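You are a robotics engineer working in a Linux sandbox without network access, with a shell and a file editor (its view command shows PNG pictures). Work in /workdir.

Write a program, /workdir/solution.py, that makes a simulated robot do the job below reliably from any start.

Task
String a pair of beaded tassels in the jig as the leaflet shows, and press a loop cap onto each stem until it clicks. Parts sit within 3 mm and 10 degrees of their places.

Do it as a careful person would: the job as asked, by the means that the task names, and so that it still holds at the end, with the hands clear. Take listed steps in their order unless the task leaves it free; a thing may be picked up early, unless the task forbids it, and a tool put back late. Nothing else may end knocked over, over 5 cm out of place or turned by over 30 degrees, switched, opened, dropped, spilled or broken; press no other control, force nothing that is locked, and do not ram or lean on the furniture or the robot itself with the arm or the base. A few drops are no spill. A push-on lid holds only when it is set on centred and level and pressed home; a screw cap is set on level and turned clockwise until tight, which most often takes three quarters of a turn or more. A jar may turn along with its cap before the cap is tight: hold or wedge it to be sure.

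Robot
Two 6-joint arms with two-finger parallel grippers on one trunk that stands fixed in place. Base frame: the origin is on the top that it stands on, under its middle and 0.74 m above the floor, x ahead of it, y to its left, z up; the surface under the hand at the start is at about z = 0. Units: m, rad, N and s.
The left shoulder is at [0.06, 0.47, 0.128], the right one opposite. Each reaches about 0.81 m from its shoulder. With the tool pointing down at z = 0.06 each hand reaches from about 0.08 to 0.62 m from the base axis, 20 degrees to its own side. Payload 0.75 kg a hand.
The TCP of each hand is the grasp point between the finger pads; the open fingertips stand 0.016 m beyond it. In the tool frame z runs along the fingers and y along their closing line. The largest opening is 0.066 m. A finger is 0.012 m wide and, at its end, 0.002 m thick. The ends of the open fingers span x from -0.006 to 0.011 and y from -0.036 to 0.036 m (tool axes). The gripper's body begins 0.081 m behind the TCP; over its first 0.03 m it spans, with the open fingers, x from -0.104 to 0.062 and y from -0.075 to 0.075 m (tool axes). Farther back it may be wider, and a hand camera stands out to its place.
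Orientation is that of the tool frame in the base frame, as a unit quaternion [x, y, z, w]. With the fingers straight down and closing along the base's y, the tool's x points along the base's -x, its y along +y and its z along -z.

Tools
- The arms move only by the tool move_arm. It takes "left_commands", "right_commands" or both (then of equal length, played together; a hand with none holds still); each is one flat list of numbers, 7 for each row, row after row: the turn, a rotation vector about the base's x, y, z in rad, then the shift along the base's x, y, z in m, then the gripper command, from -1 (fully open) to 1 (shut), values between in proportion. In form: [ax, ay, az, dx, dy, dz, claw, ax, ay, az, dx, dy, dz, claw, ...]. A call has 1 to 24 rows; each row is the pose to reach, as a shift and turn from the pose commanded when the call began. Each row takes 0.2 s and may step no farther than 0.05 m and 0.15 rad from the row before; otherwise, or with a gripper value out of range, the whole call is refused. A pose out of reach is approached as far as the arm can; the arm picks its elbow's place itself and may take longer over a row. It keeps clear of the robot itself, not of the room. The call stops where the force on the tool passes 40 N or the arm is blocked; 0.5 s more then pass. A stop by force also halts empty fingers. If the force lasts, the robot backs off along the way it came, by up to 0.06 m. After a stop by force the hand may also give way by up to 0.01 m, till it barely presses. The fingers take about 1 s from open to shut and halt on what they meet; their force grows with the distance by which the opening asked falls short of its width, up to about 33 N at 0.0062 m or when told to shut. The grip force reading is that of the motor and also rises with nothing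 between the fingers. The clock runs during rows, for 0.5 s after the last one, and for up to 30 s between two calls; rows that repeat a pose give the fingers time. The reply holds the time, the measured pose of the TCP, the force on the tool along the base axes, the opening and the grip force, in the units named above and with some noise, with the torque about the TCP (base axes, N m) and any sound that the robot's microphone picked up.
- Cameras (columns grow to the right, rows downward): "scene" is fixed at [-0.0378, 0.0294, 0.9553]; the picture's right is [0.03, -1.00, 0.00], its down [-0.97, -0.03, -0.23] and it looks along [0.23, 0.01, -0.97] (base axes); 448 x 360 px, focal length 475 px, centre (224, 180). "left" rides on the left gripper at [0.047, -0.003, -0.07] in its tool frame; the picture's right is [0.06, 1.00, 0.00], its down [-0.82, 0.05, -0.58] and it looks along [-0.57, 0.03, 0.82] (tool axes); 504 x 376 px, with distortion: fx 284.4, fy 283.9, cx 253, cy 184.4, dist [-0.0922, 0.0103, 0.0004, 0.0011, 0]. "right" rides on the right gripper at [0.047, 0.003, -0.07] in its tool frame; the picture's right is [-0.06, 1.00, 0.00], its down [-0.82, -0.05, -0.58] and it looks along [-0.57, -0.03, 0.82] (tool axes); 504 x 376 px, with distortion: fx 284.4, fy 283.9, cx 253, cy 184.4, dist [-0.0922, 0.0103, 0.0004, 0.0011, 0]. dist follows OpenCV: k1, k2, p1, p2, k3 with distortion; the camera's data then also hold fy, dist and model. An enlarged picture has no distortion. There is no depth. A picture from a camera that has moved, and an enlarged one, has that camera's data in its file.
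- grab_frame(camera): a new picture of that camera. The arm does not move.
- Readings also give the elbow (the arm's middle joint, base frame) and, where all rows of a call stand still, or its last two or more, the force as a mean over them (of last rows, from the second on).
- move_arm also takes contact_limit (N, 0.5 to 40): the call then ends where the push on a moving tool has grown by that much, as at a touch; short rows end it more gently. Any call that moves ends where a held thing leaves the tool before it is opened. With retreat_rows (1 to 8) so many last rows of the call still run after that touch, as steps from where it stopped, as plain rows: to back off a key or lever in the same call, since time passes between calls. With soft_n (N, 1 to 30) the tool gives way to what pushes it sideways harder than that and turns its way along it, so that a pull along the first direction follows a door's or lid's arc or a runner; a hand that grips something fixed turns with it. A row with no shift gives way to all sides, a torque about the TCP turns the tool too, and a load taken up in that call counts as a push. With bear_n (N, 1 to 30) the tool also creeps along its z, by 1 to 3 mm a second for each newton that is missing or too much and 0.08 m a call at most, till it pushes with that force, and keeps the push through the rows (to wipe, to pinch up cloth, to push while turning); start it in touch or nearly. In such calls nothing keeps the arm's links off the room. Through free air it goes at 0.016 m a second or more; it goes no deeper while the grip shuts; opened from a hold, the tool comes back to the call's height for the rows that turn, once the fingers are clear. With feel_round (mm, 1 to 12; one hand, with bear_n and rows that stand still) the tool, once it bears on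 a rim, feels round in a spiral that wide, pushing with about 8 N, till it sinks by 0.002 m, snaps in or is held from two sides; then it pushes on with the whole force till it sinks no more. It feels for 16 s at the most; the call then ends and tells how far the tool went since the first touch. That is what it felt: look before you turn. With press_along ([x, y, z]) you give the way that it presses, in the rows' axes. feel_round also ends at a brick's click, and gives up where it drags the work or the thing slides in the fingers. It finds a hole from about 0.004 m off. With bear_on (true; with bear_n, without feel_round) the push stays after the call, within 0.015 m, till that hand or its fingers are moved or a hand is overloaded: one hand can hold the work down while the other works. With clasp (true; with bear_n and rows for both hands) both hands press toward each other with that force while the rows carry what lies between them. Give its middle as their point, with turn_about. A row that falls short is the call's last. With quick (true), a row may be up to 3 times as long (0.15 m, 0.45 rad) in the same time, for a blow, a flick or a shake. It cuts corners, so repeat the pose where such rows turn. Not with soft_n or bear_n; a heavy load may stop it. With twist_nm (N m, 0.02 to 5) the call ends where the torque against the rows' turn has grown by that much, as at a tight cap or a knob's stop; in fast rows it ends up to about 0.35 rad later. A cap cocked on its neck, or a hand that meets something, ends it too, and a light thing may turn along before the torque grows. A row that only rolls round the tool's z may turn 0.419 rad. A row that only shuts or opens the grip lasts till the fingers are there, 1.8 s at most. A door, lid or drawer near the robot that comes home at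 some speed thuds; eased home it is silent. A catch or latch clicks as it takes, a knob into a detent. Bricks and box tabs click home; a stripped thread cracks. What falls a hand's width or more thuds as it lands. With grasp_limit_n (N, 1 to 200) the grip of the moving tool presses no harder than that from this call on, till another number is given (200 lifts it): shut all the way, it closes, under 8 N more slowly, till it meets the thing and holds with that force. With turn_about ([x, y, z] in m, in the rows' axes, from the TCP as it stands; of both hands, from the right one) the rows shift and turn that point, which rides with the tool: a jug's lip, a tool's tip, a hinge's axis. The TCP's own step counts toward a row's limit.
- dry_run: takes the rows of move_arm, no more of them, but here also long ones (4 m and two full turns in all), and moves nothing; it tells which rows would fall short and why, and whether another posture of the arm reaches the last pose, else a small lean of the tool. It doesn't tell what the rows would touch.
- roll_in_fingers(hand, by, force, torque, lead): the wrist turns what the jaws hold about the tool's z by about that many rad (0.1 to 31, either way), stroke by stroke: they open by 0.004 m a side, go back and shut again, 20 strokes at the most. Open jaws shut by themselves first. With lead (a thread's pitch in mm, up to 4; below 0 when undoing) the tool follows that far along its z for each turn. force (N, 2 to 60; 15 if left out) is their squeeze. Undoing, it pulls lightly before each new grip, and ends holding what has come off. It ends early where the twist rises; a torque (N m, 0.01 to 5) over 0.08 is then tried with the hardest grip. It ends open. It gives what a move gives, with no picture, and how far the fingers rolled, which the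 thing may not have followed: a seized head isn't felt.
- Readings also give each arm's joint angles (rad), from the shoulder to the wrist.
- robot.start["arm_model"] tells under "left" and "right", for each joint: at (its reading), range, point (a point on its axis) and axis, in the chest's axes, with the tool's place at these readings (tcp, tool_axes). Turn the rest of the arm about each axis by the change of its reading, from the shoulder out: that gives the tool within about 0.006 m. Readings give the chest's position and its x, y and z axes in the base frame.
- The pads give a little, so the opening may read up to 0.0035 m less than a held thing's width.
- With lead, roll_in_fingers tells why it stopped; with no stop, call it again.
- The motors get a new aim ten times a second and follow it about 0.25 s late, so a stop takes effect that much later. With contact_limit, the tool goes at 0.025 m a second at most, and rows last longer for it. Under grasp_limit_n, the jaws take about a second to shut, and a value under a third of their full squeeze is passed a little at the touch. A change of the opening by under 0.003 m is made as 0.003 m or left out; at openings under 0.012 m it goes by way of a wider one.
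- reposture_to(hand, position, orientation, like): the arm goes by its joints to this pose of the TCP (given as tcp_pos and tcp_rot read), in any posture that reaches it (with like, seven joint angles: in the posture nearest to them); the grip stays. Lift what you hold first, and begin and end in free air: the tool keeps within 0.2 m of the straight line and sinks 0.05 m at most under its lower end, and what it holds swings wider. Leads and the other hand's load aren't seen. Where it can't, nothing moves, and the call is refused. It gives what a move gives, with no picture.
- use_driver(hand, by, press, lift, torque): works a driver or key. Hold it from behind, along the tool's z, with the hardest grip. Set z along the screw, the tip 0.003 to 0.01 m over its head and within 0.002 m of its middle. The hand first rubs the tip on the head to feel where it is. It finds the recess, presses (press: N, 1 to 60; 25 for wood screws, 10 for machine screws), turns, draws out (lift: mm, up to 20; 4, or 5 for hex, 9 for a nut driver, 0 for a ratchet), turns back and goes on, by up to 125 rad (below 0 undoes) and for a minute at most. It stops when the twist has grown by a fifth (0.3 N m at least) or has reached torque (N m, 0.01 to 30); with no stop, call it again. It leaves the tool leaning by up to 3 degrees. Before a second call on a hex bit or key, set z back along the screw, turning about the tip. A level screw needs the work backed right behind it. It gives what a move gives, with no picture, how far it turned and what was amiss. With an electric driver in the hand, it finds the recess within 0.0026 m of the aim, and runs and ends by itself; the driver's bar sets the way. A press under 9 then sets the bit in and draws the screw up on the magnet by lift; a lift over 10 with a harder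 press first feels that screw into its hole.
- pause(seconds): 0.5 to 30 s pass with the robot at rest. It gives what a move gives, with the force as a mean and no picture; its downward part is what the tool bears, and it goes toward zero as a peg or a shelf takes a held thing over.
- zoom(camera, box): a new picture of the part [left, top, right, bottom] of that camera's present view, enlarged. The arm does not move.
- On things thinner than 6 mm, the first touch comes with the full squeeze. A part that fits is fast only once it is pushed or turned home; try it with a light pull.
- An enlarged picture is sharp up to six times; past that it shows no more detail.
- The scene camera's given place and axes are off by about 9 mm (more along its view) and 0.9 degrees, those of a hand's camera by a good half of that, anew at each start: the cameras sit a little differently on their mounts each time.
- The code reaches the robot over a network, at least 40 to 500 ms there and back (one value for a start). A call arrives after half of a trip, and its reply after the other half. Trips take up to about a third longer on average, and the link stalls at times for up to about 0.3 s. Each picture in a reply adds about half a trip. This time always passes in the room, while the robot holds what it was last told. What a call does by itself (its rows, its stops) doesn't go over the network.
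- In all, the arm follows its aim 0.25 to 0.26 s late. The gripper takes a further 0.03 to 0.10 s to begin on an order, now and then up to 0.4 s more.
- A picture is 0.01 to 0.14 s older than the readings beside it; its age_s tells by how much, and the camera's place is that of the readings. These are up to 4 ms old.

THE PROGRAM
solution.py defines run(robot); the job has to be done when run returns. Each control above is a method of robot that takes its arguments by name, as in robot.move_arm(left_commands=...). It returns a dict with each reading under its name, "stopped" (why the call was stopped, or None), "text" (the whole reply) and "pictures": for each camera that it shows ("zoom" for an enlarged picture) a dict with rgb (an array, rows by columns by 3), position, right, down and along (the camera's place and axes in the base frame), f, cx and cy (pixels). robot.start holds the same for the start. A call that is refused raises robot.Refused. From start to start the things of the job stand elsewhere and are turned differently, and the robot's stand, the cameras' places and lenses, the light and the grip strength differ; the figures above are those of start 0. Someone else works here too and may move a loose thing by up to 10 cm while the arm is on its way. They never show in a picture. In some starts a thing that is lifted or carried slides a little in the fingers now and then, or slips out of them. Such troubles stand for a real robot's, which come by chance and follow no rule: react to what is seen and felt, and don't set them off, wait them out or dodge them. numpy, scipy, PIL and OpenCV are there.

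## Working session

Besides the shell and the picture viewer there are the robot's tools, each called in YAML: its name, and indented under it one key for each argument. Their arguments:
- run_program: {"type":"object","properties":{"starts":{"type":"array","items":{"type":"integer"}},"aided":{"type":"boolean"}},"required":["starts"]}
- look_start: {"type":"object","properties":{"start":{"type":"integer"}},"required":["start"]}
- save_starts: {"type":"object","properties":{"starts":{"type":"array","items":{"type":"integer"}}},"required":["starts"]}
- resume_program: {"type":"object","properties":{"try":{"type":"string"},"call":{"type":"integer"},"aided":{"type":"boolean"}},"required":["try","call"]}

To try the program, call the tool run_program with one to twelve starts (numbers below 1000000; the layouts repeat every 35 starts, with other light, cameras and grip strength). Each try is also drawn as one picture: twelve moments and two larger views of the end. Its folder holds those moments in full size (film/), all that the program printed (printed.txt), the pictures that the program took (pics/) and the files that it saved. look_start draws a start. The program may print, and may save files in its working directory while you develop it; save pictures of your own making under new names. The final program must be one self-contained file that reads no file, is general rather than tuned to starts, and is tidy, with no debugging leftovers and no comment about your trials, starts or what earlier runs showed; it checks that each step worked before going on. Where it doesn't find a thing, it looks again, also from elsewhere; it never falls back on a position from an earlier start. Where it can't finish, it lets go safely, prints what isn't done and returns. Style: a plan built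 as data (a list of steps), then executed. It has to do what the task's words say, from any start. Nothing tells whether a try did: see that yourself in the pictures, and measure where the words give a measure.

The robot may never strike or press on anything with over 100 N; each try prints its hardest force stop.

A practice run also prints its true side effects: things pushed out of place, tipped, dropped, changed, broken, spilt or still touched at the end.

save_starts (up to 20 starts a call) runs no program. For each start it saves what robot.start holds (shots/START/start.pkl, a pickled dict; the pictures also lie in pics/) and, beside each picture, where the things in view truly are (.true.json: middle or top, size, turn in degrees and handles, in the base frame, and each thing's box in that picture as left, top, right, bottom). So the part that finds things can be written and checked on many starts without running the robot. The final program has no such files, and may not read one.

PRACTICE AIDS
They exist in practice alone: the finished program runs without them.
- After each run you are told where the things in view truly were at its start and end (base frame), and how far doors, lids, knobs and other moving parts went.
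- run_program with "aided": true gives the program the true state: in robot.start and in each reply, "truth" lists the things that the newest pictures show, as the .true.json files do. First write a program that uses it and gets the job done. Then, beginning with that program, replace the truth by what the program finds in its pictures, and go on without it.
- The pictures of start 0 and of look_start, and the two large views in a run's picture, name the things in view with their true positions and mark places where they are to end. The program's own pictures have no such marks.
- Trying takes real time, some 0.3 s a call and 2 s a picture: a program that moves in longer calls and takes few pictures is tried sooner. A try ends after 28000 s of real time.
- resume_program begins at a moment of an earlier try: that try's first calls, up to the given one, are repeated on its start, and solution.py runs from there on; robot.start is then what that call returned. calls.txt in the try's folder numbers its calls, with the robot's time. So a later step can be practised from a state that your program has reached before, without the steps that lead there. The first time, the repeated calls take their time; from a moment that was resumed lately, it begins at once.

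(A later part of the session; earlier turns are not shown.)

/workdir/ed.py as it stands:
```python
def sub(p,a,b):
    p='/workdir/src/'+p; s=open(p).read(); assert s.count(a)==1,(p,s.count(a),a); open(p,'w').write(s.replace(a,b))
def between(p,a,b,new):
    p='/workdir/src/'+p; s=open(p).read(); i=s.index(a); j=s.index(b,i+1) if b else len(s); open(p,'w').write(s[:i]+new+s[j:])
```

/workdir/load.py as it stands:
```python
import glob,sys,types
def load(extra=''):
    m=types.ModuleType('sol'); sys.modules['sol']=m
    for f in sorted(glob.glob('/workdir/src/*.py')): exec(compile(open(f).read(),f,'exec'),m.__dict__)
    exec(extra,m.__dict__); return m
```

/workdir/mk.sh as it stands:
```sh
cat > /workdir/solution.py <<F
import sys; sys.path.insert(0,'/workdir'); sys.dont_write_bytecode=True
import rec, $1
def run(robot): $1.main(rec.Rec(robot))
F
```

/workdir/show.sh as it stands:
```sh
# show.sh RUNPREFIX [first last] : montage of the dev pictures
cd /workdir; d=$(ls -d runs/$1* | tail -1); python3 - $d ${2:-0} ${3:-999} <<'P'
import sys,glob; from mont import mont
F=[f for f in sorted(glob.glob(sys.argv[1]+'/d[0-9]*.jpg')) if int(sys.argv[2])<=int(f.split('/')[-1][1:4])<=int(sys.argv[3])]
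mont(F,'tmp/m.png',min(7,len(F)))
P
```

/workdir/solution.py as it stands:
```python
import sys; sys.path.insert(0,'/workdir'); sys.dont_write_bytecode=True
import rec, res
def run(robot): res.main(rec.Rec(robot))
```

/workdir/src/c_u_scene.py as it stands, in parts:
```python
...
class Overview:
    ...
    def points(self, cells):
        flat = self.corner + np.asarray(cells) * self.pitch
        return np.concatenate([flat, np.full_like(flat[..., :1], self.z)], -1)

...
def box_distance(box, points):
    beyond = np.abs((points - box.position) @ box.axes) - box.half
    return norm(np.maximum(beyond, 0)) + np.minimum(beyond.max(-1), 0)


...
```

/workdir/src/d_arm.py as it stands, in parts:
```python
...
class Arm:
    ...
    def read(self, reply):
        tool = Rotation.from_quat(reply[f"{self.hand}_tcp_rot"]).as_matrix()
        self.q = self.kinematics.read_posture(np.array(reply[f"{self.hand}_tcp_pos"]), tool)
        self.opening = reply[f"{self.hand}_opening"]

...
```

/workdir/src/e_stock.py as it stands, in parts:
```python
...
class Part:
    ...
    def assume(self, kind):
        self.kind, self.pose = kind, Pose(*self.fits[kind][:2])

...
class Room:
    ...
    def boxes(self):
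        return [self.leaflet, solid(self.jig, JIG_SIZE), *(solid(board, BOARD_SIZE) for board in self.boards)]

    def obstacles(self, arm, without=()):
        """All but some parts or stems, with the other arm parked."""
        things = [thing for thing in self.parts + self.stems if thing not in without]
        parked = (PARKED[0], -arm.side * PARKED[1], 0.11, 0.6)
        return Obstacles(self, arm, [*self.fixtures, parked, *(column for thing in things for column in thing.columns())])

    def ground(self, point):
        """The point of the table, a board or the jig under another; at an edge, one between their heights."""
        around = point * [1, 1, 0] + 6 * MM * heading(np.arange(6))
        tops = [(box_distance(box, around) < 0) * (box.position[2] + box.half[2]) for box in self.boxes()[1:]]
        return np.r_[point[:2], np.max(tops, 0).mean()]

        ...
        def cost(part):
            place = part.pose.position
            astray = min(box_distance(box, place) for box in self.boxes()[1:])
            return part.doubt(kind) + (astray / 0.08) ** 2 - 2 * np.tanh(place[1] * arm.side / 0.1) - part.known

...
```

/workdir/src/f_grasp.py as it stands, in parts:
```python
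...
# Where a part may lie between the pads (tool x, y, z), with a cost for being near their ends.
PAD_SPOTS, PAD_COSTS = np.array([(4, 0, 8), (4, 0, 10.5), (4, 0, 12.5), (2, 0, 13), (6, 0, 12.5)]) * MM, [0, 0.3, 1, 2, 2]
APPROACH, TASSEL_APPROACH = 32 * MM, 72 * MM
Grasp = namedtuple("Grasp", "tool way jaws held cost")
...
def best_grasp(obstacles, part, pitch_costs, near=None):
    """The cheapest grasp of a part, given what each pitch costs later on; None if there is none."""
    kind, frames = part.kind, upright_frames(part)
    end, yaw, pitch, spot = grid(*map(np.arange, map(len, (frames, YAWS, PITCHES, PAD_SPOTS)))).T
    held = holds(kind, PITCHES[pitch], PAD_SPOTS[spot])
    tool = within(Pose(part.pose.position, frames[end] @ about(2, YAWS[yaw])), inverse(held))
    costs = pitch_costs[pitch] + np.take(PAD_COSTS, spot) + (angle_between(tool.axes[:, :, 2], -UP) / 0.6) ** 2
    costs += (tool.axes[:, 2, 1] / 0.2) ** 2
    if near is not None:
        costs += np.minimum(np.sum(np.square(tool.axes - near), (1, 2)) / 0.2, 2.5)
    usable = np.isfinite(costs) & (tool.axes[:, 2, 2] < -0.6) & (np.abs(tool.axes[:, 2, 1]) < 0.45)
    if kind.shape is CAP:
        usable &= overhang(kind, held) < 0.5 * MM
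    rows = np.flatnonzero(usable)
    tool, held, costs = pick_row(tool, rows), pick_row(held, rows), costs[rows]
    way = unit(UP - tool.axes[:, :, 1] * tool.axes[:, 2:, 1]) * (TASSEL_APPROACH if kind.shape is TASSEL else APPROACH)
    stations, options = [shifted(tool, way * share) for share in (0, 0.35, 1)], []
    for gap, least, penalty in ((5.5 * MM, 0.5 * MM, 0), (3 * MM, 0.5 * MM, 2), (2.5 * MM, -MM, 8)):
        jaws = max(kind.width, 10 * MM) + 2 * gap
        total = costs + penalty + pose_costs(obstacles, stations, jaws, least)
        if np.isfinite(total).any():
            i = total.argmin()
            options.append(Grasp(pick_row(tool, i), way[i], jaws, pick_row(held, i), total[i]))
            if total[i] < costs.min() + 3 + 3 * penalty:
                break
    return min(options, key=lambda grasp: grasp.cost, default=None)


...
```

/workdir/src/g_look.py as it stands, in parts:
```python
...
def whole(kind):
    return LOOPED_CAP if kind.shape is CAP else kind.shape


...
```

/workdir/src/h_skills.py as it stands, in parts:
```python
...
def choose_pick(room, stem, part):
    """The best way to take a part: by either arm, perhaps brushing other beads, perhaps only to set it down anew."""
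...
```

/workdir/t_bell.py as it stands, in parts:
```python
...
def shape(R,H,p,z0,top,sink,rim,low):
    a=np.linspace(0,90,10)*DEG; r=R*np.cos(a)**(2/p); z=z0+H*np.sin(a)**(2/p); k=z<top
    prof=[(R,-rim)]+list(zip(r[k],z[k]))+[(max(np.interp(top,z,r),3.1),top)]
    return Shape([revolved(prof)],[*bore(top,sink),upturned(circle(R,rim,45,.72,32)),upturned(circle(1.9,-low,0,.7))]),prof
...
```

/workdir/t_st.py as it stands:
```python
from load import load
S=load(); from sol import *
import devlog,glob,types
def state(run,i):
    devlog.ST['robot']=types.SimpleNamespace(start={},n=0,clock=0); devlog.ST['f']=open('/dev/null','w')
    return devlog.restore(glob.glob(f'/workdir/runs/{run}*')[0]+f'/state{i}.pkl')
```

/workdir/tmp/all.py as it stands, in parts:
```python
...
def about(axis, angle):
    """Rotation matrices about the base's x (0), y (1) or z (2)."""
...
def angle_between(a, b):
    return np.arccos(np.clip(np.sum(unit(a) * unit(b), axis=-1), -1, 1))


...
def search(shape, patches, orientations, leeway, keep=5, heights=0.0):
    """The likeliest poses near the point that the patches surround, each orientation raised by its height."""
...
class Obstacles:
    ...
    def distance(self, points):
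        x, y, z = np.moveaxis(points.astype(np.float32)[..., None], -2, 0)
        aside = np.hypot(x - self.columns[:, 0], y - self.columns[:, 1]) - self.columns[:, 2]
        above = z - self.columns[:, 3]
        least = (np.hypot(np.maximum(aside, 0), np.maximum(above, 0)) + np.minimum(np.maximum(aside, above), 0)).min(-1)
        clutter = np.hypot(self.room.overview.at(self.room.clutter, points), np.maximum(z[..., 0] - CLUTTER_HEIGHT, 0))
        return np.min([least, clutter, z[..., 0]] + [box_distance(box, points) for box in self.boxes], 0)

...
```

View /workdir/start0/pics/000_scene.png

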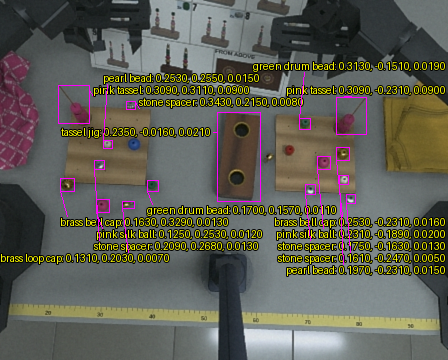

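```bash
cd /workdir; cat > tmp/e.py <<'E'
from ed import *
sub('f_grasp.py',"""PAD_SPOTS, PAD_COSTS = np.array([(4, 0, 8), (4, 0, 10.5), (4, 0, 12.5), (2, 0, 13), (6, 0, 12.5)]) * MM, [0, 0.3, 1, 2, 2]
""","""PAD_SPOTS = np.array([(4, 0, 8), (4, 0, 10.5), (4, 0, 12.5), (2, 0, 13), (6, 0, 12.5), (4, 0, 14.2)]) * MM
PAD_COSTS = np.array([0, 0.3, 1, 2, 2, 5])
# Ever less careful ways to go round a part: the gap beside it, the least clearance and a cost.
ALLOWANCES = [(5.5 * MM, 0.5 * MM, 0), (3 * MM, 0.5 * MM, 2), (2.5 * MM, -MM, 8), (2 * MM, -3.5 * MM, 22)]
""")
sub('f_grasp.py',"np.take(PAD_COSTS, spot)","PAD_COSTS[spot]")
sub('f_grasp.py',"in ((5.5 * MM, 0.5 * MM, 0), (3 * MM, 0.5 * MM, 2), (2.5 * MM, -MM, 8)):","in ALLOWANCES:")
sub('f_grasp.py',"np.abs(tool.axes[:, 2, 1]) < 0.45)","np.abs(tool.axes[:, 2, 1]) < 0.55)")
E
PYTHONPATH=. python3 tmp/e.py; cat > t_mc.py <<'E'
from t_st import *
import time,sys
room=state('016',14); kind=KINDS[sys.argv[1]]; part=next(p for p in room.parts if p.kind.name=='loop cap'); room.parts=[part]
rng=np.random.default_rng(0); n=0; res=[]
B=room.boxes()[1:]
while n<int(sys.argv[2]):
    p=np.array([rng.uniform(.1,.38),rng.uniform(-.33,.38),0]); ax=about(2,rng.uniform(0,6.28))@about(1,np.pi/2)
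    g=room.ground(p)[2]
    if g not in (0,) and abs(g-.008)>.001: continue
    pose=Pose(p+UP*(g+kind.shape.radius),ax); pts=pose.position+whole(kind).points@ax.T
    ob=room.obstacles(room.arms[0],[part])
    if ob.distance(pts+UP*.0008).min()<0: continue
    d=min(box_distance(b,p) for b in B)
    if d>.03: continue
    n+=1; part.fits={kind:Fit(*pose,1,1,None)}; part.assume(kind); part.known=True; part.views=[]
    t=time.time(); b=choose_pick(room,room.stems[int(p[1]<0)],part); gr=b.grasp
    res.append(b.cost)
    if b.cost>18: print(p*1e3,f'g {g*1e3:.0f} d {d*1e3:.0f}',ax[:,2],b.arm.hand,b.direct,f'{b.cost:.0f} {time.time()-t:.1f}s',gr and (round(angle_between(gr.tool.axes[:,2],-UP)/DEG),round(np.arctan2(gr.held.axes[0,2],-gr.held.axes[2,2])/DEG),round(gr.jaws*1e3,1)))
print(np.percentile(np.minimum(res,999),[25,50,75,90,97]))
E
python3 t_mc.py "loop cap" 150
```

```text
[223.3 347.8   0. ] g 0 d 10 [-1.  0.  0.] left True 21 0.5s (0, 90, np.float64(17.8))
[330.3  10.8   0. ] g 0 d 10 [0.1 1.  0. ] left True 30 1.1s (40, -50, np.float64(16.8))
[312.2  34.1   0. ] g 0 d 20 [ 0.9 -0.4  0. ] left True 25 0.7s (25, -110, np.float64(17.8))
[330.4 -35.1   0. ] g 0 d 13 [ 0.5 -0.9  0. ] right False inf 1.4s None
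[ 246.6 -266.9    0. ] g 0 d 9 [ 1.  -0.1  0. ] right True 22 0.3s (15, 90, np.float64(17.8))
[149.6 -54.5   0. ] g 0 d 9 [0.9 0.4 0. ] right True 37 1.1s (31, 100, np.float64(17.8))
[344.6   5.3   0. ] g 0 d 24 [ 0.9 -0.5  0. ] left True 18 0.3s (15, 90, np.float64(17.8))
[333.8 -58.9   0. ] g 0 d 18 [-0.5  0.9  0. ] right False 27 1.0s (25, 110, np.float64(18.8))
[336.3 -28.9   0. ] g 0 d 18 [ 1.  -0.1  0. ] right False inf 1.2s None
[120.6   8.1   0. ] g 0 d 29 [-0.9  0.4  0. ] left True 28 0.9s (31, 80, np.float64(17.8))
[352.3 -87.4   0. ] g 0 d 20 [0.1 1.  0. ] right True 19 0.3s (15, 90, np.float64(17.8))
[130.1  -9.    0. ] g 0 d 19 [-0.8  0.6  0. ] right False inf 1.7s None
[133.3 -26.9   0. ] g 0 d 14 [-0.7 -0.7  0. ] right False inf 2.0s None
[188.5 -62.5   0. ] g 0 d 15 [-1.  0.  0.] right True 28 1.2s (30, 90, np.float64(17.8))
[ 328.  -266.3    0. ] g 0 d 9 [ 0.9 -0.5  0. ] right True 20 0.6s (18, 80, np.float64(17.8))
[244.5  37.    0. ] g 0 d 18 [ 0.8 -0.6  0. ] left True 18 0.4s (18, 100, np.float64(18.8))
[123.9 -11.2   0. ] g 0 d 25 [-0.3  1.   0. ] right False inf 1.8s None
[291.7 -69.2   0. ] g 0 d 15 [ 0.8 -0.5  0. ] right True 18 0.3s (25, -70, np.float64(17.8))
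[279.7 -85.2   0. ] g 0 d 8 [-0.9 -0.4  0. ] right True 30 1.1s (20, -70, np.float64(16.8))
[121.9 -57.8   0. ] g 0 d 28 [0.5 0.9 0. ] right True 29 1.0s (31, 100, np.float64(17.8))
[335.7 -33.2   0. ] g 0 d 18 [-0.8  0.6  0. ] right True 35 1.3s (15, -90, np.float64(16.8))
[331.1 -22.3   0. ] g 0 d 13 [ 0.6 -0.8  0. ] right False inf 1.2s None
[  5.    5.3  13.   22.3 999. ]
```

resume_program:
  try: "016"
  call: 520
  aided: true

```text
refused: try: one of 009_start15, 009_start1, 010_start5, 010_start7, 010_start11, 010_start12, 011_start1, 012_start3, 013_start19, 014_start19, 015_start1, 016_start0
```

resume_program:
  try: "016_start0"
  call: 520
  aided: true

```text
start 0: the program ran to its end; ended at 1035 s after 79 calls; force stops 0; side effects: none; picture: runs/017_start0/film.png
truly, at the start (base frame, m): tassel jig middle [0.235, -0.016, 0.021], turned -4.0 degrees; pink tassel middle [0.309, 0.311, 0.09], turned 90.0 degrees; brass bell cap middle [0.163, 0.329, 0.013], turned 24.0 degrees; pink silk ball middle [0.125, 0.253, 0.012], turned -116.0 degrees; stone spacer middle [0.209, 0.268, 0.013], turned -146.0 degrees; green drum bead middle [0.17, 0.157, 0.011], turned 159.0 degrees; stone spacer middle [0.343, 0.215, 0.008], turned -29.0 degrees; pearl bead middle [0.253, 0.255, 0.015], turned 90.0 degrees; pink tassel middle [0.309, -0.231, 0.09], turned 90.0 degrees; brass bell cap middle [0.253, -0.231, 0.016], turned 90.0 degrees; pink silk ball middle [0.231, -0.189, 0.02], turned 3.0 degrees; stone spacer middle [0.175, -0.163, 0.013], turned -82.0 degrees; green drum bead middle [0.313, -0.151, 0.019], turned 27.0 degrees; stone spacer middle [0.161, -0.247, 0.005], turned 127.0 degrees; pearl bead middle [0.197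, -0.231, 0.015], turned 90.0 degrees; brass loop cap middle [0.131, 0.203, 0.007], turned 16.0 degrees
truly, at the end (base frame, m): tassel jig middle [0.235, -0.016, 0.021], turned -4.0 degrees; pink tassel middle [0.186, -0.013, 0.096], turned 75.0 degrees; brass bell cap middle [0.185, -0.013, 0.084], turned 86.0 degrees; pink silk ball middle [0.185, -0.012, 0.103], turned -125.0 degrees; stone spacer middle [0.186, -0.013, 0.119], turned -176.0 degrees; green drum bead middle [0.186, -0.012, 0.135], turned 157.0 degrees; stone spacer middle [0.186, -0.013, 0.15], turned -75.0 degrees; pearl bead middle [0.186, -0.013, 0.162], turned 70.0 degrees; pink tassel middle [0.285, -0.02, 0.096], turned 87.0 degrees; brass bell cap middle [0.285, -0.019, 0.084], turned 52.0 degrees; pink silk ball middle [0.285, -0.019, 0.103], turned -41.0 degrees; green drum bead middle [0.285, -0.019, 0.135], turned 57.0 degrees; stone spacer middle [0.284, -0.02, 0.15], turned 128.0 degrees; pearl bead middle [0.285, -0.02, 0.162], turned 92.0 degrees; brass loop cap middle [0.186, -0.013, 0.182], turned -4.0 degrees; brass loop cap middle [0.285, -0.02, 0.182], turned -4.0 degrees
[]
```

```bash
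cd /workdir; cut -c1-190 runs/017*/dev.txt; sh show.sh 017
```

```text
[520 0s 812r] STEP 14 set the loop cap on 1
[520 0s 812r] pick loop cap [239.9 -80.    5.1] known False right direct True cost 19.9
[522 886s 819r] examine loop cap #1 0.67 at [240.2 -80.6   5.7] moved [ 0.3 -0.6  0.6]  tilt 90 [] {'bell ': 8, 'loop ': 37} 1  brass
[522 886s 819r] pick loop cap [240.3 -80.6   5.6] known False right direct True cost 18.1
[524 893s 832r] examine loop cap #2 0.68 at [239.7 -80.9   5.9] moved [-0.6 -0.3  0.3]  tilt 92 [] {'bell ': 6, 'loop ': 78} 2  brass
[524 893s 832r] pick loop cap [239.7 -80.9   5.9] known True right direct True cost 20.4
[526 903s 842r] examine loop cap #3 0.67 at [240.2 -80.6   6. ] moved [0.5 0.4 0.1]  tilt 90 [] {'loop ': 38} 3  brass
[526 903s 842r] pick loop cap [240.2 -80.6   6. ] known True right direct True cost 16.7
[530 910s 850r] grasp miss [0.2 0.6 1.2] cost 16.7 jaws 18 tilt 18 pitch 80 spot [ 4.   0.  12.5]
[531 911s 852r] shut opening 11.9 force 25.2 
[533 912s 857r] held loop cap #4 0.62 at [ 4.2 -0.1 13. ] moved [0.1 0.1 0.1] turned 1 pitch 79 roll 0 
[535 918s 866r] target rod #5 0.68 at [283.2 -19.8 177.9] moved [-0.2 -0.4 -0. ]  tilt 0  brass
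[537 920s 870r] target rod #6 0.64 at [283.1 -19.8 177.9] moved [-0.3 -0.4  0. ]  tilt 0  brass
[537 920s 870r] crossing [283.  -19.7 177.6] [0.1]
[539 922s 875r] held loop cap #7 0.64 at [ 2.9 -0.1 13.7] moved [-1.2 -0.   0.7] turned 1 pitch 79 roll -0 
[540 925s 879r] hover miss [ 0.3 -0.2  0.5] F [0.0, 0.6, 2.8] op 11.9  
[541 926s 885r] down miss [0.5 0.2 1.8] F [1.3, 1.3, 4.8] op 11.9  
[542 926s 889r] held loop cap #8 0.66 at [ 3.  -0.1 13.4] moved [ 0.1  0.  -0.3] turned 0 pitch 79 roll -0 
[545 930s 903r] target loop cap #9 0.66 at [283.  -19.6 177.2] moved [-0.1  0.1  0. ]  tilt 1 loop 17 brass
[545 930s 903r] done [('drum', 0, 1, 135, 0), ('stone', -1, 0, 150, 0), ('pearl', 0, 0, 162, 0)]
[545 930s 903r] STEP 15 turn the loop and press the cap home 1
[546 930s 905r] target loop cap #10 0.63 at [282.9 -19.6 177.3] moved [-0.1  0.1  0. ]  tilt 0 loop 16 brass
[549 940s 915r] target loop cap #11 0.67 at [281.9 -20.7 177.4] moved [-1.  -1.1  0.1]  tilt 1 loop 12 brass
[555 950s 927r] shut opening 0.8 force 32.7 
[556 952s 939r] hover miss [-0.9  1.   3. ] F [-8.9, -16.7, -1.6] op 0.8  
[557 954s 945r] down miss [-1.1 -0.1  0.7] F [5.8, 10.8, 19.3] op 0.8  snap
[561 957s 960r] target loop cap #12 0.57 at [282.2 -20.1 177.3] moved [-0.9 -0.4  0.1]  tilt 1 loop 175 brass
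[561 957s 960r] STEP 16 set the loop cap on 0
[561 957s 960r] pick loop cap [127.3 208.4   4.6] known False left direct True cost 8.2
[564 966s 972r] examine loop cap #13 0.70 at [128.1 208.3   4. ] moved [ 0.8 -0.1 -0.6]  tilt 89 [('loop', 2, -5, 3, 90)] {'bell ': 1, 'loop ': 39} 1  brass
[564 966s 973r] pick loop cap [128.1 208.3   3.9] known False left direct True cost 10.5
[566 973s 985r] examine loop cap #14 0.58 at [128.1 208.5   5.6] moved [0.  0.2 1.7]  tilt 90 [('loop', 2, -5, 1, 90)] {'bell ': -5, 'loop ': 68} 2  brass
[566 973s 986r] pick loop cap [128.1 208.5   5.6] known True left direct True cost 9.3
[568 984s 994r] examine loop cap #15 0.77 at [128.  208.7   5.1] moved [-0.1  0.2 -0.5]  tilt 90 [('loop', 2, -5, 2, 90)] {'loop ': 33} 3  brass
[568 984s 994r] pick loop cap [128.  208.7   5.1] known True left direct True cost 7.4
[570 987s 997r] grasp miss [ 0.1  0.4 -0.1] cost 7.4 jaws 24 tilt 30 pitch -60 spot [ 2.  0. 13.]
[571 989s 998r] shut opening 11.9 force 25.9 
[573 990s 1002r] held loop cap #16 0.73 at [ 1.9 -0.4 12.2] moved [ 0.2  0.5 -0. ] turned 1 pitch -60 roll 1 
[575 996s 1009r] target rod #17 0.70 at [188.   -8.3 178.8] moved [3.3 4.2 1.1]  tilt 1  brass
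[577 998s 1012r] target rod #18 0.58 at [184.6 -13.  176.5] moved [-0.2 -0.5 -1.2]  tilt 1  brass
[577 998s 1012r] crossing [185.7 -12.1 177. ] [0.1]
[579 1000s 1015r] held loop cap #19 0.67 at [ 2.2 -0.2 11.9] moved [ 0.2  0.2 -0.2] turned 0 pitch -60 roll 1 
[580 1002s 1018r] hover miss [0.2 0.2 1.6] F [0.5, -1.7, 3.7] op 11.9  
[581 1004s 1024r] down miss [0.1 0.1 2.6] F [0.9, -0.4, 5.4] op 11.9  
[582 1004s 1027r] held loop cap #20 0.64 at [ 2.3 -0.2 11.6] moved [ 0.1  0.1 -0.3] turned 0 pitch -59 roll 1 
[585 1008s 1038r] target loop cap #21 0.71 at [185.6 -12.6 177.5] moved [-0.2 -0.5  0.9]  tilt 1 loop 28 brass
[585 1008s 1038r] done [('stone', 1, -1, 150, 0), ('pearl', 1, -1, 162, 0), ('loop', 1, -1, 183, 0)]
[585 1008s 1038r] STEP 17 turn the loop and press the cap home 0
[586 1008s 1039r] target loop cap #22 0.70 at [185.8 -12.4 177.6] moved [ 0.1 -0.3  1. ]  tilt 1 loop 28 brass
[589 1016s 1044r] target loop cap #23 0.63 at [184.8 -11.6 177.7] moved [-0.9  0.8  0.1]  tilt 0 loop 31 brass
[592 1022s 1050r] shut opening 0.8 force 33.0 
[593 1024s 1060r] hover miss [-0.1 -0.3  2. ] F [-1.3, 4.2, -0.2] op 0.8  
[594 1026s 1065r] down miss [0.7 0.6 0.7] F [2.1, -6.8, 18.2] op 0.8  snap
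[598 1030s 1076r] target loop cap #24 0.63 at [184.9 -11.6 176.7] moved [-0.8  0.5  0.1]  tilt 0 loop 176 brass
```

View /workdir/runs/017_start0/film.png

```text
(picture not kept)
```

```bash
cd /workdir; sh mk.sh full; cat > rep.py <<'E'
"""brief report of a run's dev log"""
import sys,glob,re
for d in sorted(glob.glob(f'/workdir/runs/{sys.argv[1]}*')):
    L=open(d+'/dev.txt').read().splitlines(); print('=====',d,L[-1][:22]); seg=[]; 
    idx=[i for i,l in enumerate(L) if '] STEP' in l]+[len(L)]
    for l in L[:idx[0]]: print(l[:400])
    for a,b in zip(idx,idx[1:]):
        s=L[a:b]; c=lambda t:sum(('] '+t) in l for l in s); t=[int(re.search(r'(\d+)r\]',l).group(1)) for l in (s[0],s[-1])]
        print(s[0][:60].ljust(60),f'{t[1]-t[0]}r ex{c("examine")} sh{c("shut")} tg{c("target")} hv{c("hover")}',*(['STOCK']*c('stock')+['PUT']*c('put down')+[l.split('] ',1)[1] for l in s if 'TROUBLE' in l or 'GUARD' in l]))
    print(open(d+'/printed.txt').read()[-600:])
E
```

```text
(no output)
```

run_program:
  starts: [1,3]
  aided: true

```text
start 1: the program ran to its end; ended at 1120 s after 752 calls; force stops 17, the hardest at 40 N; side effects: tassel loop is still touched; picture: runs/018_start1/film.png
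truly, at the start (base frame, m): tassel jig middle [0.235, 0.021, 0.021], turned 56.0 degrees; pink tassel middle [0.309, 0.311, 0.09], turned 90.0 degrees; brass bell cap middle [0.253, 0.311, 0.016], turned 90.0 degrees; pink silk ball middle [0.325, 0.267, 0.02], turned 60.0 degrees; green drum bead middle [0.272, 0.147, 0.011], turned 76.0 degrees; stone spacer middle [0.343, 0.173, 0.008], turned -79.0 degrees; pink tassel middle [0.309, -0.231, 0.09], turned 90.0 degrees; brass bell cap middle [0.229, -0.266, 0.013], turned -156.0 degrees; pink silk ball middle [0.197, -0.175, 0.02], turned 90.0 degrees; stone spacer middle [0.197, -0.119, 0.013], turned 90.0 degrees; green drum bead middle [0.353, -0.102, 0.01], turned 89.0 degrees; stone spacer middle [0.179, -0.245, 0.013], turned 117.0 degrees; pearl bead middle [0.146, -0.129, 0.008], turned 13.0 degrees; brass loop cap middle [0.214, 0.178, 0.015], turned 69.0 degrees; brass loop cap middle [0.253, -0.175, 0.02], turned 90.0 degrees; blue silk ball middle [0.253, 0.199, 0.02], turned 90.0 degrees
truly, at the end (base frame, m): tassel jig middle [0.235, 0.021, 0.021], turned 56.0 degrees; pink tassel middle [0.263, 0.063, 0.096], turned 76.0 degrees; brass bell cap middle [0.263, 0.063, 0.084], turned 59.0 degrees; pink silk ball middle [0.263, 0.063, 0.103], turned 80.0 degrees; stone spacer middle [0.263, 0.063, 0.15], turned 96.0 degrees; green drum bead middle [0.263, 0.063, 0.135], turned 60.0 degrees; stone spacer middle [0.263, 0.063, 0.119], turned -110.0 degrees; pearl bead middle [0.264, 0.063, 0.162], turned 14.0 degrees; pink tassel middle [0.207, -0.019, 0.096], turned 72.0 degrees; brass bell cap middle [0.208, -0.019, 0.084], turned -76.0 degrees; pink silk ball middle [0.208, -0.019, 0.103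], turned 68.0 degrees; stone spacer middle [0.207, -0.019, 0.15], turned 80.0 degrees; green drum bead middle [0.208, -0.019, 0.135], turned 68.0 degrees; stone spacer middle [0.208, -0.019, 0.119], turned 104.0 degrees; pearl bead middle [0.207, -0.019, 0.162], turned 8.0 degrees; brass loop cap middle [0.195, 0.148, 0.007], turned -51.0 degrees
Trouble on the right stem: the loop cap did not click.
Trouble on the right stem: the loop cap did not click.
Trouble on the right stem: the loop cap did not click.
GUARD

start 3: the program ran to its end; ended at 1134 s after 809 calls; force stops 19, the hardest at 42 N; side effects: tassel loop is still touched; picture: runs/018_start3/film.png
truly, at the start (base frame, m): tassel jig middle [0.23, -0.002, 0.021], turned 164.0 degrees; pink tassel middle [0.309, 0.211, 0.09], turned 90.0 degrees; brass bell cap middle [0.276, 0.161, 0.016], turned -79.0 degrees; pink silk ball middle [0.333, 0.171, 0.02], turned -174.0 degrees; stone spacer middle [0.233, 0.186, 0.013], turned 120.0 degrees; green drum bead middle [0.175, 0.143, 0.019], turned 129.0 degrees; stone spacer middle [0.346, 0.229, 0.005], turned -82.0 degrees; pearl bead middle [0.085, 0.159, 0.007], turned -75.0 degrees; pink tassel middle [0.309, -0.331, 0.09], turned 90.0 degrees; brass bell cap middle [0.163, -0.211, 0.013], turned -132.0 degrees; pink silk ball middle [0.179, -0.313, 0.02], turned -50.0 degrees; stone spacer middle [0.24, -0.262, 0.013], turned -98.0 degrees; green drum bead middle [0.309, -0.275, 0.019], turned 90.0 degrees; stone spacer middle [0.341, -0.227, 0.009], turned 146.0 degrees; pearl bead middle [0.357, -0.189, 0.008], turned 122.0 degrees; brass loop cap middle [0.234, 0.147, 0.015], turned 96.0 degrees
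truly, at the end (base frame, m): tassel jig middle [0.23, -0.002, 0.021], turned 164.0 degrees; pink tassel middle [0.182, 0.015, 0.096], turned 30.0 degrees; brass bell cap middle [0.183, 0.014, 0.084], turned -126.0 degrees; pink silk ball middle [0.182, 0.015, 0.103], turned 126.0 degrees; stone spacer middle [0.182, 0.016, 0.15], turned 74.0 degrees; green drum bead middle [0.182, 0.016, 0.134], turned 54.0 degrees; stone spacer middle [0.182, 0.015, 0.119], turned -157.0 degrees; pearl bead middle [0.182, 0.017, 0.161], turned -116.0 degrees; pink tassel middle [0.279, -0.016, 0.096], turned 145.0 degrees; brass bell cap middle [0.278, -0.016, 0.084], turned 161.0 degrees; pink silk ball middle [0.278, -0.015, 0.103], turned -50.0 degrees; stone spacer middle [0.279, -0.015, 0.119], turned -99.0 degrees; green drum bead middle [0.279, -0.016, 0.135], turned 136.0 degrees; stone spacer middle [0.279, -0.016, 0.15], turned -174.0 degrees; pearl bead middle [0.278, -0.016, 0.162], turned 65.0 degrees; brass loop cap middle [0.182, 0.017, 0.183], turned -16.0 degrees
Trouble on the left stem: the loop cap did not click.
Trouble on the left stem: the loop cap did not click.
Trouble on the left stem: the loop cap did not click.
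GUARD
```

```bash
cd /workdir; python3 rep.py 018; for r in runs/018*; do echo $r; awk '/STEP 14/{p=1} p' $r/dev.txt | cut -c1-170 | head -60; done
```

```text
===== /workdir/runs/018_start1 [752 1119s 2406r] GUAR
[40 46s 55r] cal [np.int64(1845), np.int64(1471)]
[40 46s 112r] stock jig [238.   20.8  40.1] yaw 56 off [ 3.  -0.2  0. ] silk (328,268)1.0 silk (201,-176)1.0 tasse(312,312)1.0 tasse(312,-232)1.0 bell (256,311)1.0 bell (233,-267)1.0 spare(257,200)1.0 stone(201,-120)1.0 stone(182,-246)1.0 drum (357,-103)0.8 pearl(149,-130)0.8 loop (257,-176)0.8 pearl(73,269)0.8 spare(259,-122)0.7 drum (275,149)0.7 loop (215,173)0.7 pearl(120,297)0.6 stone(385,187)
[40 46s 112r] STEP 0 set the tassel in place 0               62r ex1 sh1 tg3 hv1
[65 113s 174r] STEP 1 set the tassel in place 1              53r ex1 sh1 tg3 hv1
[93 158s 227r] STEP 2 set the bell cap in place 1            96r ex3 sh1 tg5 hv1
[127 222s 323r] STEP 3 set the bell cap in place 0           64r ex1 sh1 tg3 hv1
[151 264s 387r] STEP 4 set the silk ball in place 0          65r ex1 sh1 tg3 hv1
[179 308s 452r] STEP 5 set the silk ball in place 1          68r ex1 sh1 tg3 hv1
[209 357s 520r] STEP 6 set the stone spacer in place 1       66r ex1 sh1 tg3 hv1
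[238 401s 586r] STEP 7 set the stone spacer in place 0       70r ex3 sh1 tg3 hv1
[269 455s 656r] STEP 8 set the drum bead in place 0          64r ex1 sh1 tg3 hv1
[297 501s 720r] STEP 9 set the drum bead in place 1          74r ex3 sh1 tg3 hv1
[325 547s 794r] STEP 10 set the stone spacer in place 1      58r ex1 sh1 tg3 hv1
[351 585s 852r] STEP 11 set the stone spacer in place 0      85r ex2 sh1 tg3 hv1
[383 638s 937r] STEP 12 set the pearl in place 0             63r ex1 sh1 tg3 hv1
[410 677s 1000r] STEP 13 set the pearl in place 1            70r ex3 sh1 tg3 hv1
[439 728s 1070r] STEP 14 set the loop cap on 1               89r ex1 sh1 tg3 hv1
[463 771s 1159r] STEP 15 turn the loop and press the cap hom 1247r ex0 sh18 tg36 hv18 TROUBLE the loop cap did not click TROUBLE the loop cap did not click TROUBLE the loop cap did not click GUARD
Trouble on the right stem: the loop cap did not click.
Trouble on the right stem: the loop cap did not click.
Trouble on the right stem: the loop cap did not click.
GUARD

===== /workdir/runs/018_start3 [809 1134s 2401r] GUAR
[40 41s 51r] cal [np.int64(2057), np.int64(1480)]
[40 41s 96r] stock jig [228.9  -0.1  40. ] yaw 164 off [-1.1  1.9  0. ] silk (333,173)1.0 silk (175,-312)1.0 tasse(309,214)1.0 tasse(306,-331)1.0 bell (275,163)1.0 bell (160,-209)1.0 loop (234,145)1.0 spare(252,101)1.0 stone(345,231)1.0 stone(232,189)1.0 pearl(84,162)1.0 stone(237,-261)1.0 drum (174,146)1.0 pearl(354,-189)0.8 spare(250,-214)0.7 stone(436,79)0.6 drum (307,-274)0.6 loop (229,-175)0.
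[40 41s 96r] STEP 0 set the tassel in place 0                61r ex1 sh1 tg3 hv1
[67 110s 157r] STEP 1 set the tassel in place 1              53r ex1 sh1 tg3 hv1
[95 155s 210r] STEP 2 set the bell cap in place 1            84r ex3 sh1 tg3 hv1
[126 210s 294r] STEP 3 set the bell cap in place 0           67r ex1 sh1 tg3 hv1
[153 254s 361r] STEP 4 set the silk ball in place 0          58r ex1 sh1 tg3 hv1
[179 292s 419r] STEP 5 set the silk ball in place 1          66r ex1 sh1 tg3 hv1
[209 338s 485r] STEP 6 set the stone spacer in place 1       53r ex1 sh1 tg3 hv1
[232 371s 538r] STEP 7 set the stone spacer in place 0       57r ex1 sh1 tg3 hv1
[260 413s 595r] STEP 8 set the drum bead in place 0          50r ex1 sh1 tg3 hv1
[284 449s 645r] STEP 9 set the drum bead in place 1          68r ex1 sh1 tg3 hv1
[313 495s 713r] STEP 10 set the stone spacer in place 1      62r ex3 sh1 tg3 hv1
[340 535s 775r] STEP 11 set the stone spacer in place 0      64r ex1 sh1 tg3 hv1
[368 578s 839r] STEP 12 set the pearl in place 0             51r ex1 sh1 tg3 hv1
[391 609s 890r] STEP 13 set the pearl in place 1             68r ex3 sh1 tg3 hv1
[419 655s 958r] STEP 14 set the loop cap on 1                81r ex3 sh1 tg3 hv1
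[446 703s 1039r] STEP 15 turn the loop and press the cap hom 48r ex0 sh1 tg3 hv1
[459 721s 1087r] STEP 16 set the loop cap on 0               86r ex3 sh1 tg3 hv1
[487 773s 1173r] STEP 17 turn the loop and press the cap hom 1228r ex0 sh20 tg40 hv20 TROUBLE the loop cap did not click TROUBLE the loop cap did not click TROUBLE the loop cap did not click GUARD
Trouble on the left stem: the loop cap did not click.
Trouble on the left stem: the loop cap did not click.
Trouble on the left stem: the loop cap did not click.
GUARD

runs/018_start1
[439 728s 1070r] STEP 14 set the loop cap on 1
[439 728s 1071r] pick loop cap [ 256.5 -176.2   15.7] known False right direct True cost 1.3
[442 738s 1082r] examine loop cap #124 0.48 at [ 256.6 -177.8   13.7] moved [ 0.1 -1.5 -2. ]  tilt 2 [('loop', -1, 2, 6, 0), ('bead', -1, 2, -6, 0)] {'bell ': -1, 'loop '
[442 738s 1083r] pick loop cap [ 256.6 -177.8   13.7] known True right direct True cost 2.1
[444 745s 1088r] grasp miss [ 0.7 -0.4  0.8] cost 2.1 jaws 24 tilt 0 pitch 0 spot [ 4.   0.  12.5]
[445 746s 1090r] shut opening 12.1 force 25.2 
[447 748s 1094r] held loop cap #125 0.47 at [ 5.6 -0.2 11.6] moved [ 0.7  0.2 -1.2] turned 2 pitch 2 roll 0 
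[449 751s 1098r] target rod #126 0.65 at [210.2 -22.2 178.5] moved [-1.1  0.4  0. ]  tilt 1  brass
[451 753s 1102r] target rod #127 0.63 at [211.  -21.7 178.4] moved [-0.2  0.9 -0. ]  tilt 1  brass
[451 753s 1102r] crossing [210.8 -22.1 177.4] [0.3]
[453 755s 1107r] held loop cap #128 0.47 at [ 6.  -0.1 11.1] moved [ 0.4  0.1 -0.4] turned 2 pitch 0 roll -0 
[458 765s 1126r] hover miss [0.4 0.7 0.4] F [6.0, 18.5, 5.8] op 12.1  
[459 767s 1135r] down miss [ 0.1 -0.9  3.4] F [5.3, 16.5, 7.0] op 12.1  
[460 767s 1139r] held loop cap #129 0.46 at [ 6.  -0.1 10.7] moved [ 0.1  0.  -0.4] turned 1 pitch 1 roll -0 
[463 771s 1159r] target loop cap #130 0.52 at [211.4 -22.7 177. ] moved [ 0.5 -0.6  0.1]  tilt 1 loop 91 brass
[463 771s 1159r] done [('stone', 0, 1, 119, 0), ('pearl', -1, 1, 162, 180), ('loop', 0, 1, 183, 0)]
[463 771s 1159r] STEP 15 turn the loop and press the cap home 1
[464 771s 1160r] target loop cap #131 0.49 at [211.4 -22.6 177. ] moved [ 0.6 -0.5  0.1]  tilt 1 loop 98 brass
[466 777s 1165r] target loop cap #132 0.56 at [210.7 -22.7 177.2] moved [-0.7 -0.   0.1]  tilt 0 loop 89 brass
[471 784s 1174r] shut opening 0.9 force 32.9 
[472 787s 1193r] hover miss [0.8 1.7 3.6] F [4.4, 13.1, 11.1] op 0.9  
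[473 788s 1200r] down miss [ 0.1 -1.5  1.8] F [-3.8, -10.1, 11.7] op 0.9  
[474 790s 1209r] down miss [-0.2 -1.1  0.8] F [1.8, 6.3, 26.3] op 0.9  
[475 791s 1218r] down miss [-0.2 -0.6  0.7] F [-1.2, -1.2, 30.8] op 0.9  
[476 792s 1227r] down miss [-0.5 -0.4  0.8] F [0.7, 1.2, 1.8] op 0.9 stopped in row 2 (right hand): the force on the tool passed its limit at 40 N (the readings are from 
[480 796s 1257r] target loop cap #133 0.64 at [210.8 -22.7 177.1] moved [-0.  -0.5  0.2]  tilt 0 loop 55 brass
[482 798s 1259r] target loop cap #134 0.62 at [210.9 -22.6 177.3] moved [0.  0.1 0.1]  tilt 0 loop 55 brass
[485 803s 1267r] shut opening 0.9 force 33.3 
[486 804s 1275r] hover miss [0.6 0.7 1.8] F [4.2, 12.3, 13.6] op 0.9  
[487 805s 1284r] down miss [ 0.2 -0.1  2. ] F [1.4, 4.6, 15.7] op 0.9  
[488 806s 1295r] down miss [-0.  -0.8  1.2] F [0.8, 2.7, 21.8] op 0.9  
[489 807s 1303r] down miss [-0.3 -1.3  0.4] F [4.7, 11.6, 34.8] op 0.9  
[490 808s 1311r] down miss [-0.2 -0.9  0.5] F [0.4, -0.3, 0.8] op 0.9 stopped in row 2 (right hand): the force on the tool passed its limit at 40 N (the readings are from
[494 812s 1327r] target loop cap #135 0.66 at [211.4 -21.8 177.1] moved [0.6 0.3 0.1]  tilt 0 loop 55 brass
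[496 814s 1329r] target loop cap #136 0.66 at [211.2 -22.  177.3] moved [-0.2 -0.1  0.2]  tilt 0 loop 55 brass
[501 821s 1340r] shut opening 0.9 force 33.4 
[502 822s 1351r] hover miss [-0.3  0.2  2.9] F [3.5, 10.3, 7.0] op 0.9  
[503 823s 1357r] down miss [-0.3 -0.9  1.8] F [2.7, 9.5, 23.1] op 0.9  
[504 824s 1364r] down miss [ 0.1 -1.6  0.4] F [2.3, 6.6, 27.8] op 0.9  
[505 826s 1376r] down miss [ 0.1 -1.7  0.4] F [1.8, 4.8, 33.9] op 0.9  
[506 827s 1386r] down miss [ 0.3 -1.4  0.6] F [0.3, 0.2, 2.1] op 0.9 stopped in row 2 (right hand): the force on the tool passed its limit at 40 N (the readings are from 
[510 830s 1408r] target loop cap #137 0.57 at [211.1 -21.7 177.1] moved [0.3 0.5 0.2]  tilt 1 loop 50 brass
[512 832s 1410r] target loop cap #138 0.61 at [210.8 -22.  177.2] moved [-0.3 -0.4  0.1]  tilt 1 loop 49 brass
[517 839s 1418r] shut opening 0.9 force 32.8 
[518 841s 1430r] hover miss [-0.2  1.6  3.6] F [1.3, 0.8, 8.0] op 0.9  
[519 842s 1437r] down miss [ 0.5 -0.7  2.2] F [2.8, 8.8, 21.6] op 0.9  
[520 843s 1444r] down miss [-0.2 -2.3  0.6] F [3.7, 10.9, 30.0] op 0.9  
[521 845s 1455r] down miss [-0.3 -2.2  0.7] F [-0.5, 1.1, 2.2] op 0.9 stopped in row 2 (right hand): the force on the tool passed its limit at 40 N (the readings are from
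[525 849s 1475r] target loop cap #139 0.64 at [211.6 -22.3 177.1] moved [ 0.8 -0.2  0.2]  tilt 0 loop 55 brass
[527 851s 1478r] target loop cap #140 0.64 at [211.4 -22.3 177.3] moved [-0.2 -0.   0.1]  tilt 0 loop 55 brass
[532 858s 1487r] shut opening 0.9 force 32.9 
[533 859s 1494r] hover miss [-0.6  1.2  2.7] F [3.1, 12.5, 15.8] op 0.9  
[534 860s 1502r] down miss [-0.3 -0.6  2.7] F [1.7, 1.9, 16.8] op 0.9  
[535 861s 1510r] down miss [-0.6 -2.6  0.6] F [2.9, 12.1, 31.4] op 0.9  
[536 863s 1522r] down miss [-0.6 -2.4  0.6] F [-0.3, 0.4, 2.0] op 0.9 stopped in row 2 (right hand): the force on the tool passed its limit at 40 N (the readings are from
[539 866s 1534r] TROUBLE the loop cap did not click
[543 870s 1538r] target loop cap #141 0.60 at [211.6 -21.5 177.1] moved [0.8 0.6 0.1]  tilt 0 loop 56 brass
[545 873s 1541r] target loop cap #142 0.70 at [211.3 -21.7 177.3] moved [-0.3 -0.2  0.2]  tilt 0 loop 56 brass
[550 880s 1550r] shut opening 0.9 force 33.6 
[551 881s 1557r] hover miss [-0.3  0.5  2.4] F [4.2, 13.2, 4.0] op 0.9  
runs/018_start3
[419 655s 958r] STEP 14 set the loop cap on 1
[419 655s 959r] pick loop cap [ 229.  -175.4    5.4] known False right direct True cost 2.7
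[421 660s 968r] examine loop cap #119 0.74 at [ 228.8 -176.4    4.4] moved [-0.1 -1.  -0.9]  tilt 90 [] {'bell ': 2, 'loop ': 42} 1  brass
[421 660s 968r] pick loop cap [ 228.8 -176.4    4.4] known False right direct True cost 8.5
[423 666s 979r] examine loop cap #120 0.76 at [ 228.  -177.1    4.9] moved [-0.8 -0.7  0.5]  tilt 89 [] {'bell ': -3, 'loop ': 83} 2  brass
[423 666s 979r] pick loop cap [ 228.  -177.1    4.9] known True right direct True cost 10.2
[425 674s 987r] examine loop cap #121 0.71 at [ 229.  -176.4    4.6] moved [ 1.   0.7 -0.3]  tilt 89 [] {'loop ': 43} 3  brass
[425 674s 987r] pick loop cap [ 229.  -176.4    4.6] known True right direct True cost 8.0
[427 677s 990r] grasp miss [ 0.1  0.2 -0.5] cost 8.0 jaws 24 tilt 1 pitch 90 spot [ 4.   0.  12.5]
[428 679s 992r] shut opening 12.2 force 24.6 
[430 680s 995r] held loop cap #122 0.69 at [ 4.3 -0.4 10.2] moved [ 0.5  0.6 -0.8] turned 1 pitch 90 roll 1 
[432 686s 1003r] target rod #123 0.65 at [276.5 -15.1 178.3] moved [-0.1 -0.2 -0. ]  tilt 0  brass
[434 687s 1005r] target rod #124 0.68 at [276.7 -15.3 178.3] moved [ 0.1 -0.3 -0. ]  tilt 1  brass
[434 687s 1005r] crossing [276.5 -15.  178. ] [0.1]
[436 689s 1010r] held loop cap #125 0.59 at [ 4.6 -0.2  9.6] moved [ 0.3  0.2 -0.5] turned 1 pitch 89 roll 1 
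[441 698s 1020r] hover miss [ 0.1  0.7 -0.6] F [-1.7, -1.9, 2.9] op 12.2  
[442 700s 1025r] down miss [-0.2  0.2  1.5] F [0.5, 1.5, 4.5] op 12.2  
[443 700s 1028r] held loop cap #126 0.57 at [ 4.7 -0.1  9.3] moved [ 0.   0.1 -0.3] turned 0 pitch 90 roll 1 
[446 703s 1039r] target loop cap #127 0.66 at [276.1 -14.1 177.6] moved [-0.4  1.   0.1]  tilt 0 loop 120 brass
[446 703s 1039r] done [('drum', 1, 0, 135, 0), ('stone', 1, 0, 150, 0), ('pearl', 0, 0, 162, 180)]
[446 703s 1039r] STEP 15 turn the loop and press the cap home 1
[447 703s 1040r] target loop cap #128 0.62 at [276.2 -14.2 177.6] moved [-0.3  0.8  0.1]  tilt 0 loop 120 brass
[449 708s 1044r] target loop cap #129 0.63 at [276.5 -15.1 177.6] moved [ 0.4 -0.9  0. ]  tilt 1 loop 118 brass
[453 714s 1051r] shut opening 0.7 force 33.0 
[454 717s 1070r] hover miss [0.7 1.1 2.9] F [1.1, -0.5, 2.4] op 0.7  
[455 718s 1075r] down miss [-0.6 -1.   1.5] F [-0.1, 0.6, 14.8] op 0.7  snap
[459 721s 1087r] target loop cap #130 0.52 at [276.9 -15.5 177.4] moved [ 0.4 -0.5 -0.2]  tilt 2 loop 164 brass
[459 721s 1087r] STEP 16 set the loop cap on 0
[459 721s 1088r] pick loop cap [234.1 145.   13.9] known False left direct True cost 5.2
[462 729s 1097r] examine loop cap #131 0.63 at [235.2 145.   14.2] moved [ 1.  -0.1  0.3]  tilt 90 [('loop', 0, 5, 1, 90)] {'bell ': -1, 'loop ': 39} 1  brass
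[462 729s 1098r] pick loop cap [235.2 144.9  14.2] known False left direct True cost 5.1
[464 735s 1109r] examine loop cap #132 0.69 at [235.1 145.9  14.6] moved [-0.1  0.9  0.4]  tilt 90 [('loop', 0, 4, 0, 90)] {'bell ': -3, 'loop ': 74} 2  brass
[464 735s 1109r] pick loop cap [235.1 145.9  14.6] known True left direct True cost 7.9
[466 743s 1116r] examine loop cap #133 0.66 at [235.1 145.3  14.5] moved [-0.  -0.6 -0.1]  tilt 90 [('loop', 0, 5, 1, 90)] {'loop ': 39} 3  brass
[466 743s 1116r] pick loop cap [235.1 145.3  14.5] known True left direct True cost 5.1
[468 747s 1119r] grasp miss [-0.7  0.9 -0.6] cost 5.1 jaws 24 tilt 10 pitch 80 spot [ 4.   0.  12.5]
[469 748s 1120r] shut opening 12.2 force 25.4 
[471 749s 1123r] held loop cap #134 0.63 at [ 2.9  0.2 11.8] moved [-0.1 -0.4  0.2] turned 1 pitch 79 roll -1 
[473 755s 1132r] target rod #135 0.75 at [181.6  14.9 178.1] moved [0.5 1.1 0. ]  tilt 1  brass
[475 757s 1135r] target rod #136 0.57 at [184.3  16.8 179.2] moved [3.2 3.  1.1]  tilt 0  brass
[475 757s 1135r] crossing [181.4  14.5 177. ] [0.2]
[477 759s 1139r] held loop cap #137 0.65 at [ 2.8  0.2 11.8] moved [-0.1 -0.   0.1] turned 0 pitch 79 roll -0 
[482 768s 1150r] hover miss [-0.1  0.7 -0.9] F [0.4, -0.7, 4.6] op 11.9  
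[483 769s 1155r] down miss [ 0.7 -0.6  2.8] F [1.1, -1.9, 5.7] op 11.9  
[484 769s 1158r] held loop cap #138 0.64 at [ 2.8  0.2 11.7] moved [ 0.  -0.  -0.1] turned 0 pitch 79 roll -0 
[487 773s 1173r] target loop cap #139 0.67 at [181.6  14.4 176.8] moved [ 0.2 -0.1  0.2]  tilt 0 loop 44 brass
[487 773s 1173r] done [('stone', 0, 0, 119, 0), ('pearl', 0, 0, 162, 0), ('loop', 1, 0, 183, 0)]
[487 773s 1173r] STEP 17 turn the loop and press the cap home 0
[488 773s 1174r] target loop cap #140 0.68 at [181.6  14.4 176.8] moved [ 0.2 -0.1  0.2]  tilt 0 loop 45 brass
[490 778s 1178r] target loop cap #141 0.75 at [182.7  14.8 176.9] moved [1.1 0.4 0.2]  tilt 0 loop 45 brass
[493 782s 1183r] shut opening 0.7 force 32.4 
[494 786s 1202r] hover miss [1.4 1.6 2.8] F [-2.9, 11.2, -0.1] op 0.7  
[495 787s 1210r] down miss [0.3 0.3 2. ] F [-1.8, 8.9, 13.5] op 0.7  
[496 788s 1217r] down miss [0.3 0.  0.7] F [-2.1, 6.9, 20.6] op 0.7  
[497 789s 1226r] down miss [-0.   0.6  0.7] F [-2.8, 7.8, 23.2] op 0.7  
[498 790s 1236r] down miss [-0.  -0.2  0.9] F [-0.1, -0.3, 1.6] op 0.7 stopped in row 2 (left hand): the force on the tool passed its limit at 42 N (the readings are from
[502 795s 1258r] target loop cap #142 0.60 at [181.3  13.3 176.8] moved [-0.1 -1.3  0.2]  tilt 0 loop 163 brass
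[504 796s 1260r] target loop cap #143 0.62 at [181.  13. 177.] moved [-0.3 -0.2  0.2]  tilt 0 loop 164 brass
[507 800s 1265r] shut opening 0.7 force 32.5 
[508 802s 1271r] hover miss [-0.8 -0.1  1.5] F [0.8, -1.8, 2.4] op 0.7  
```

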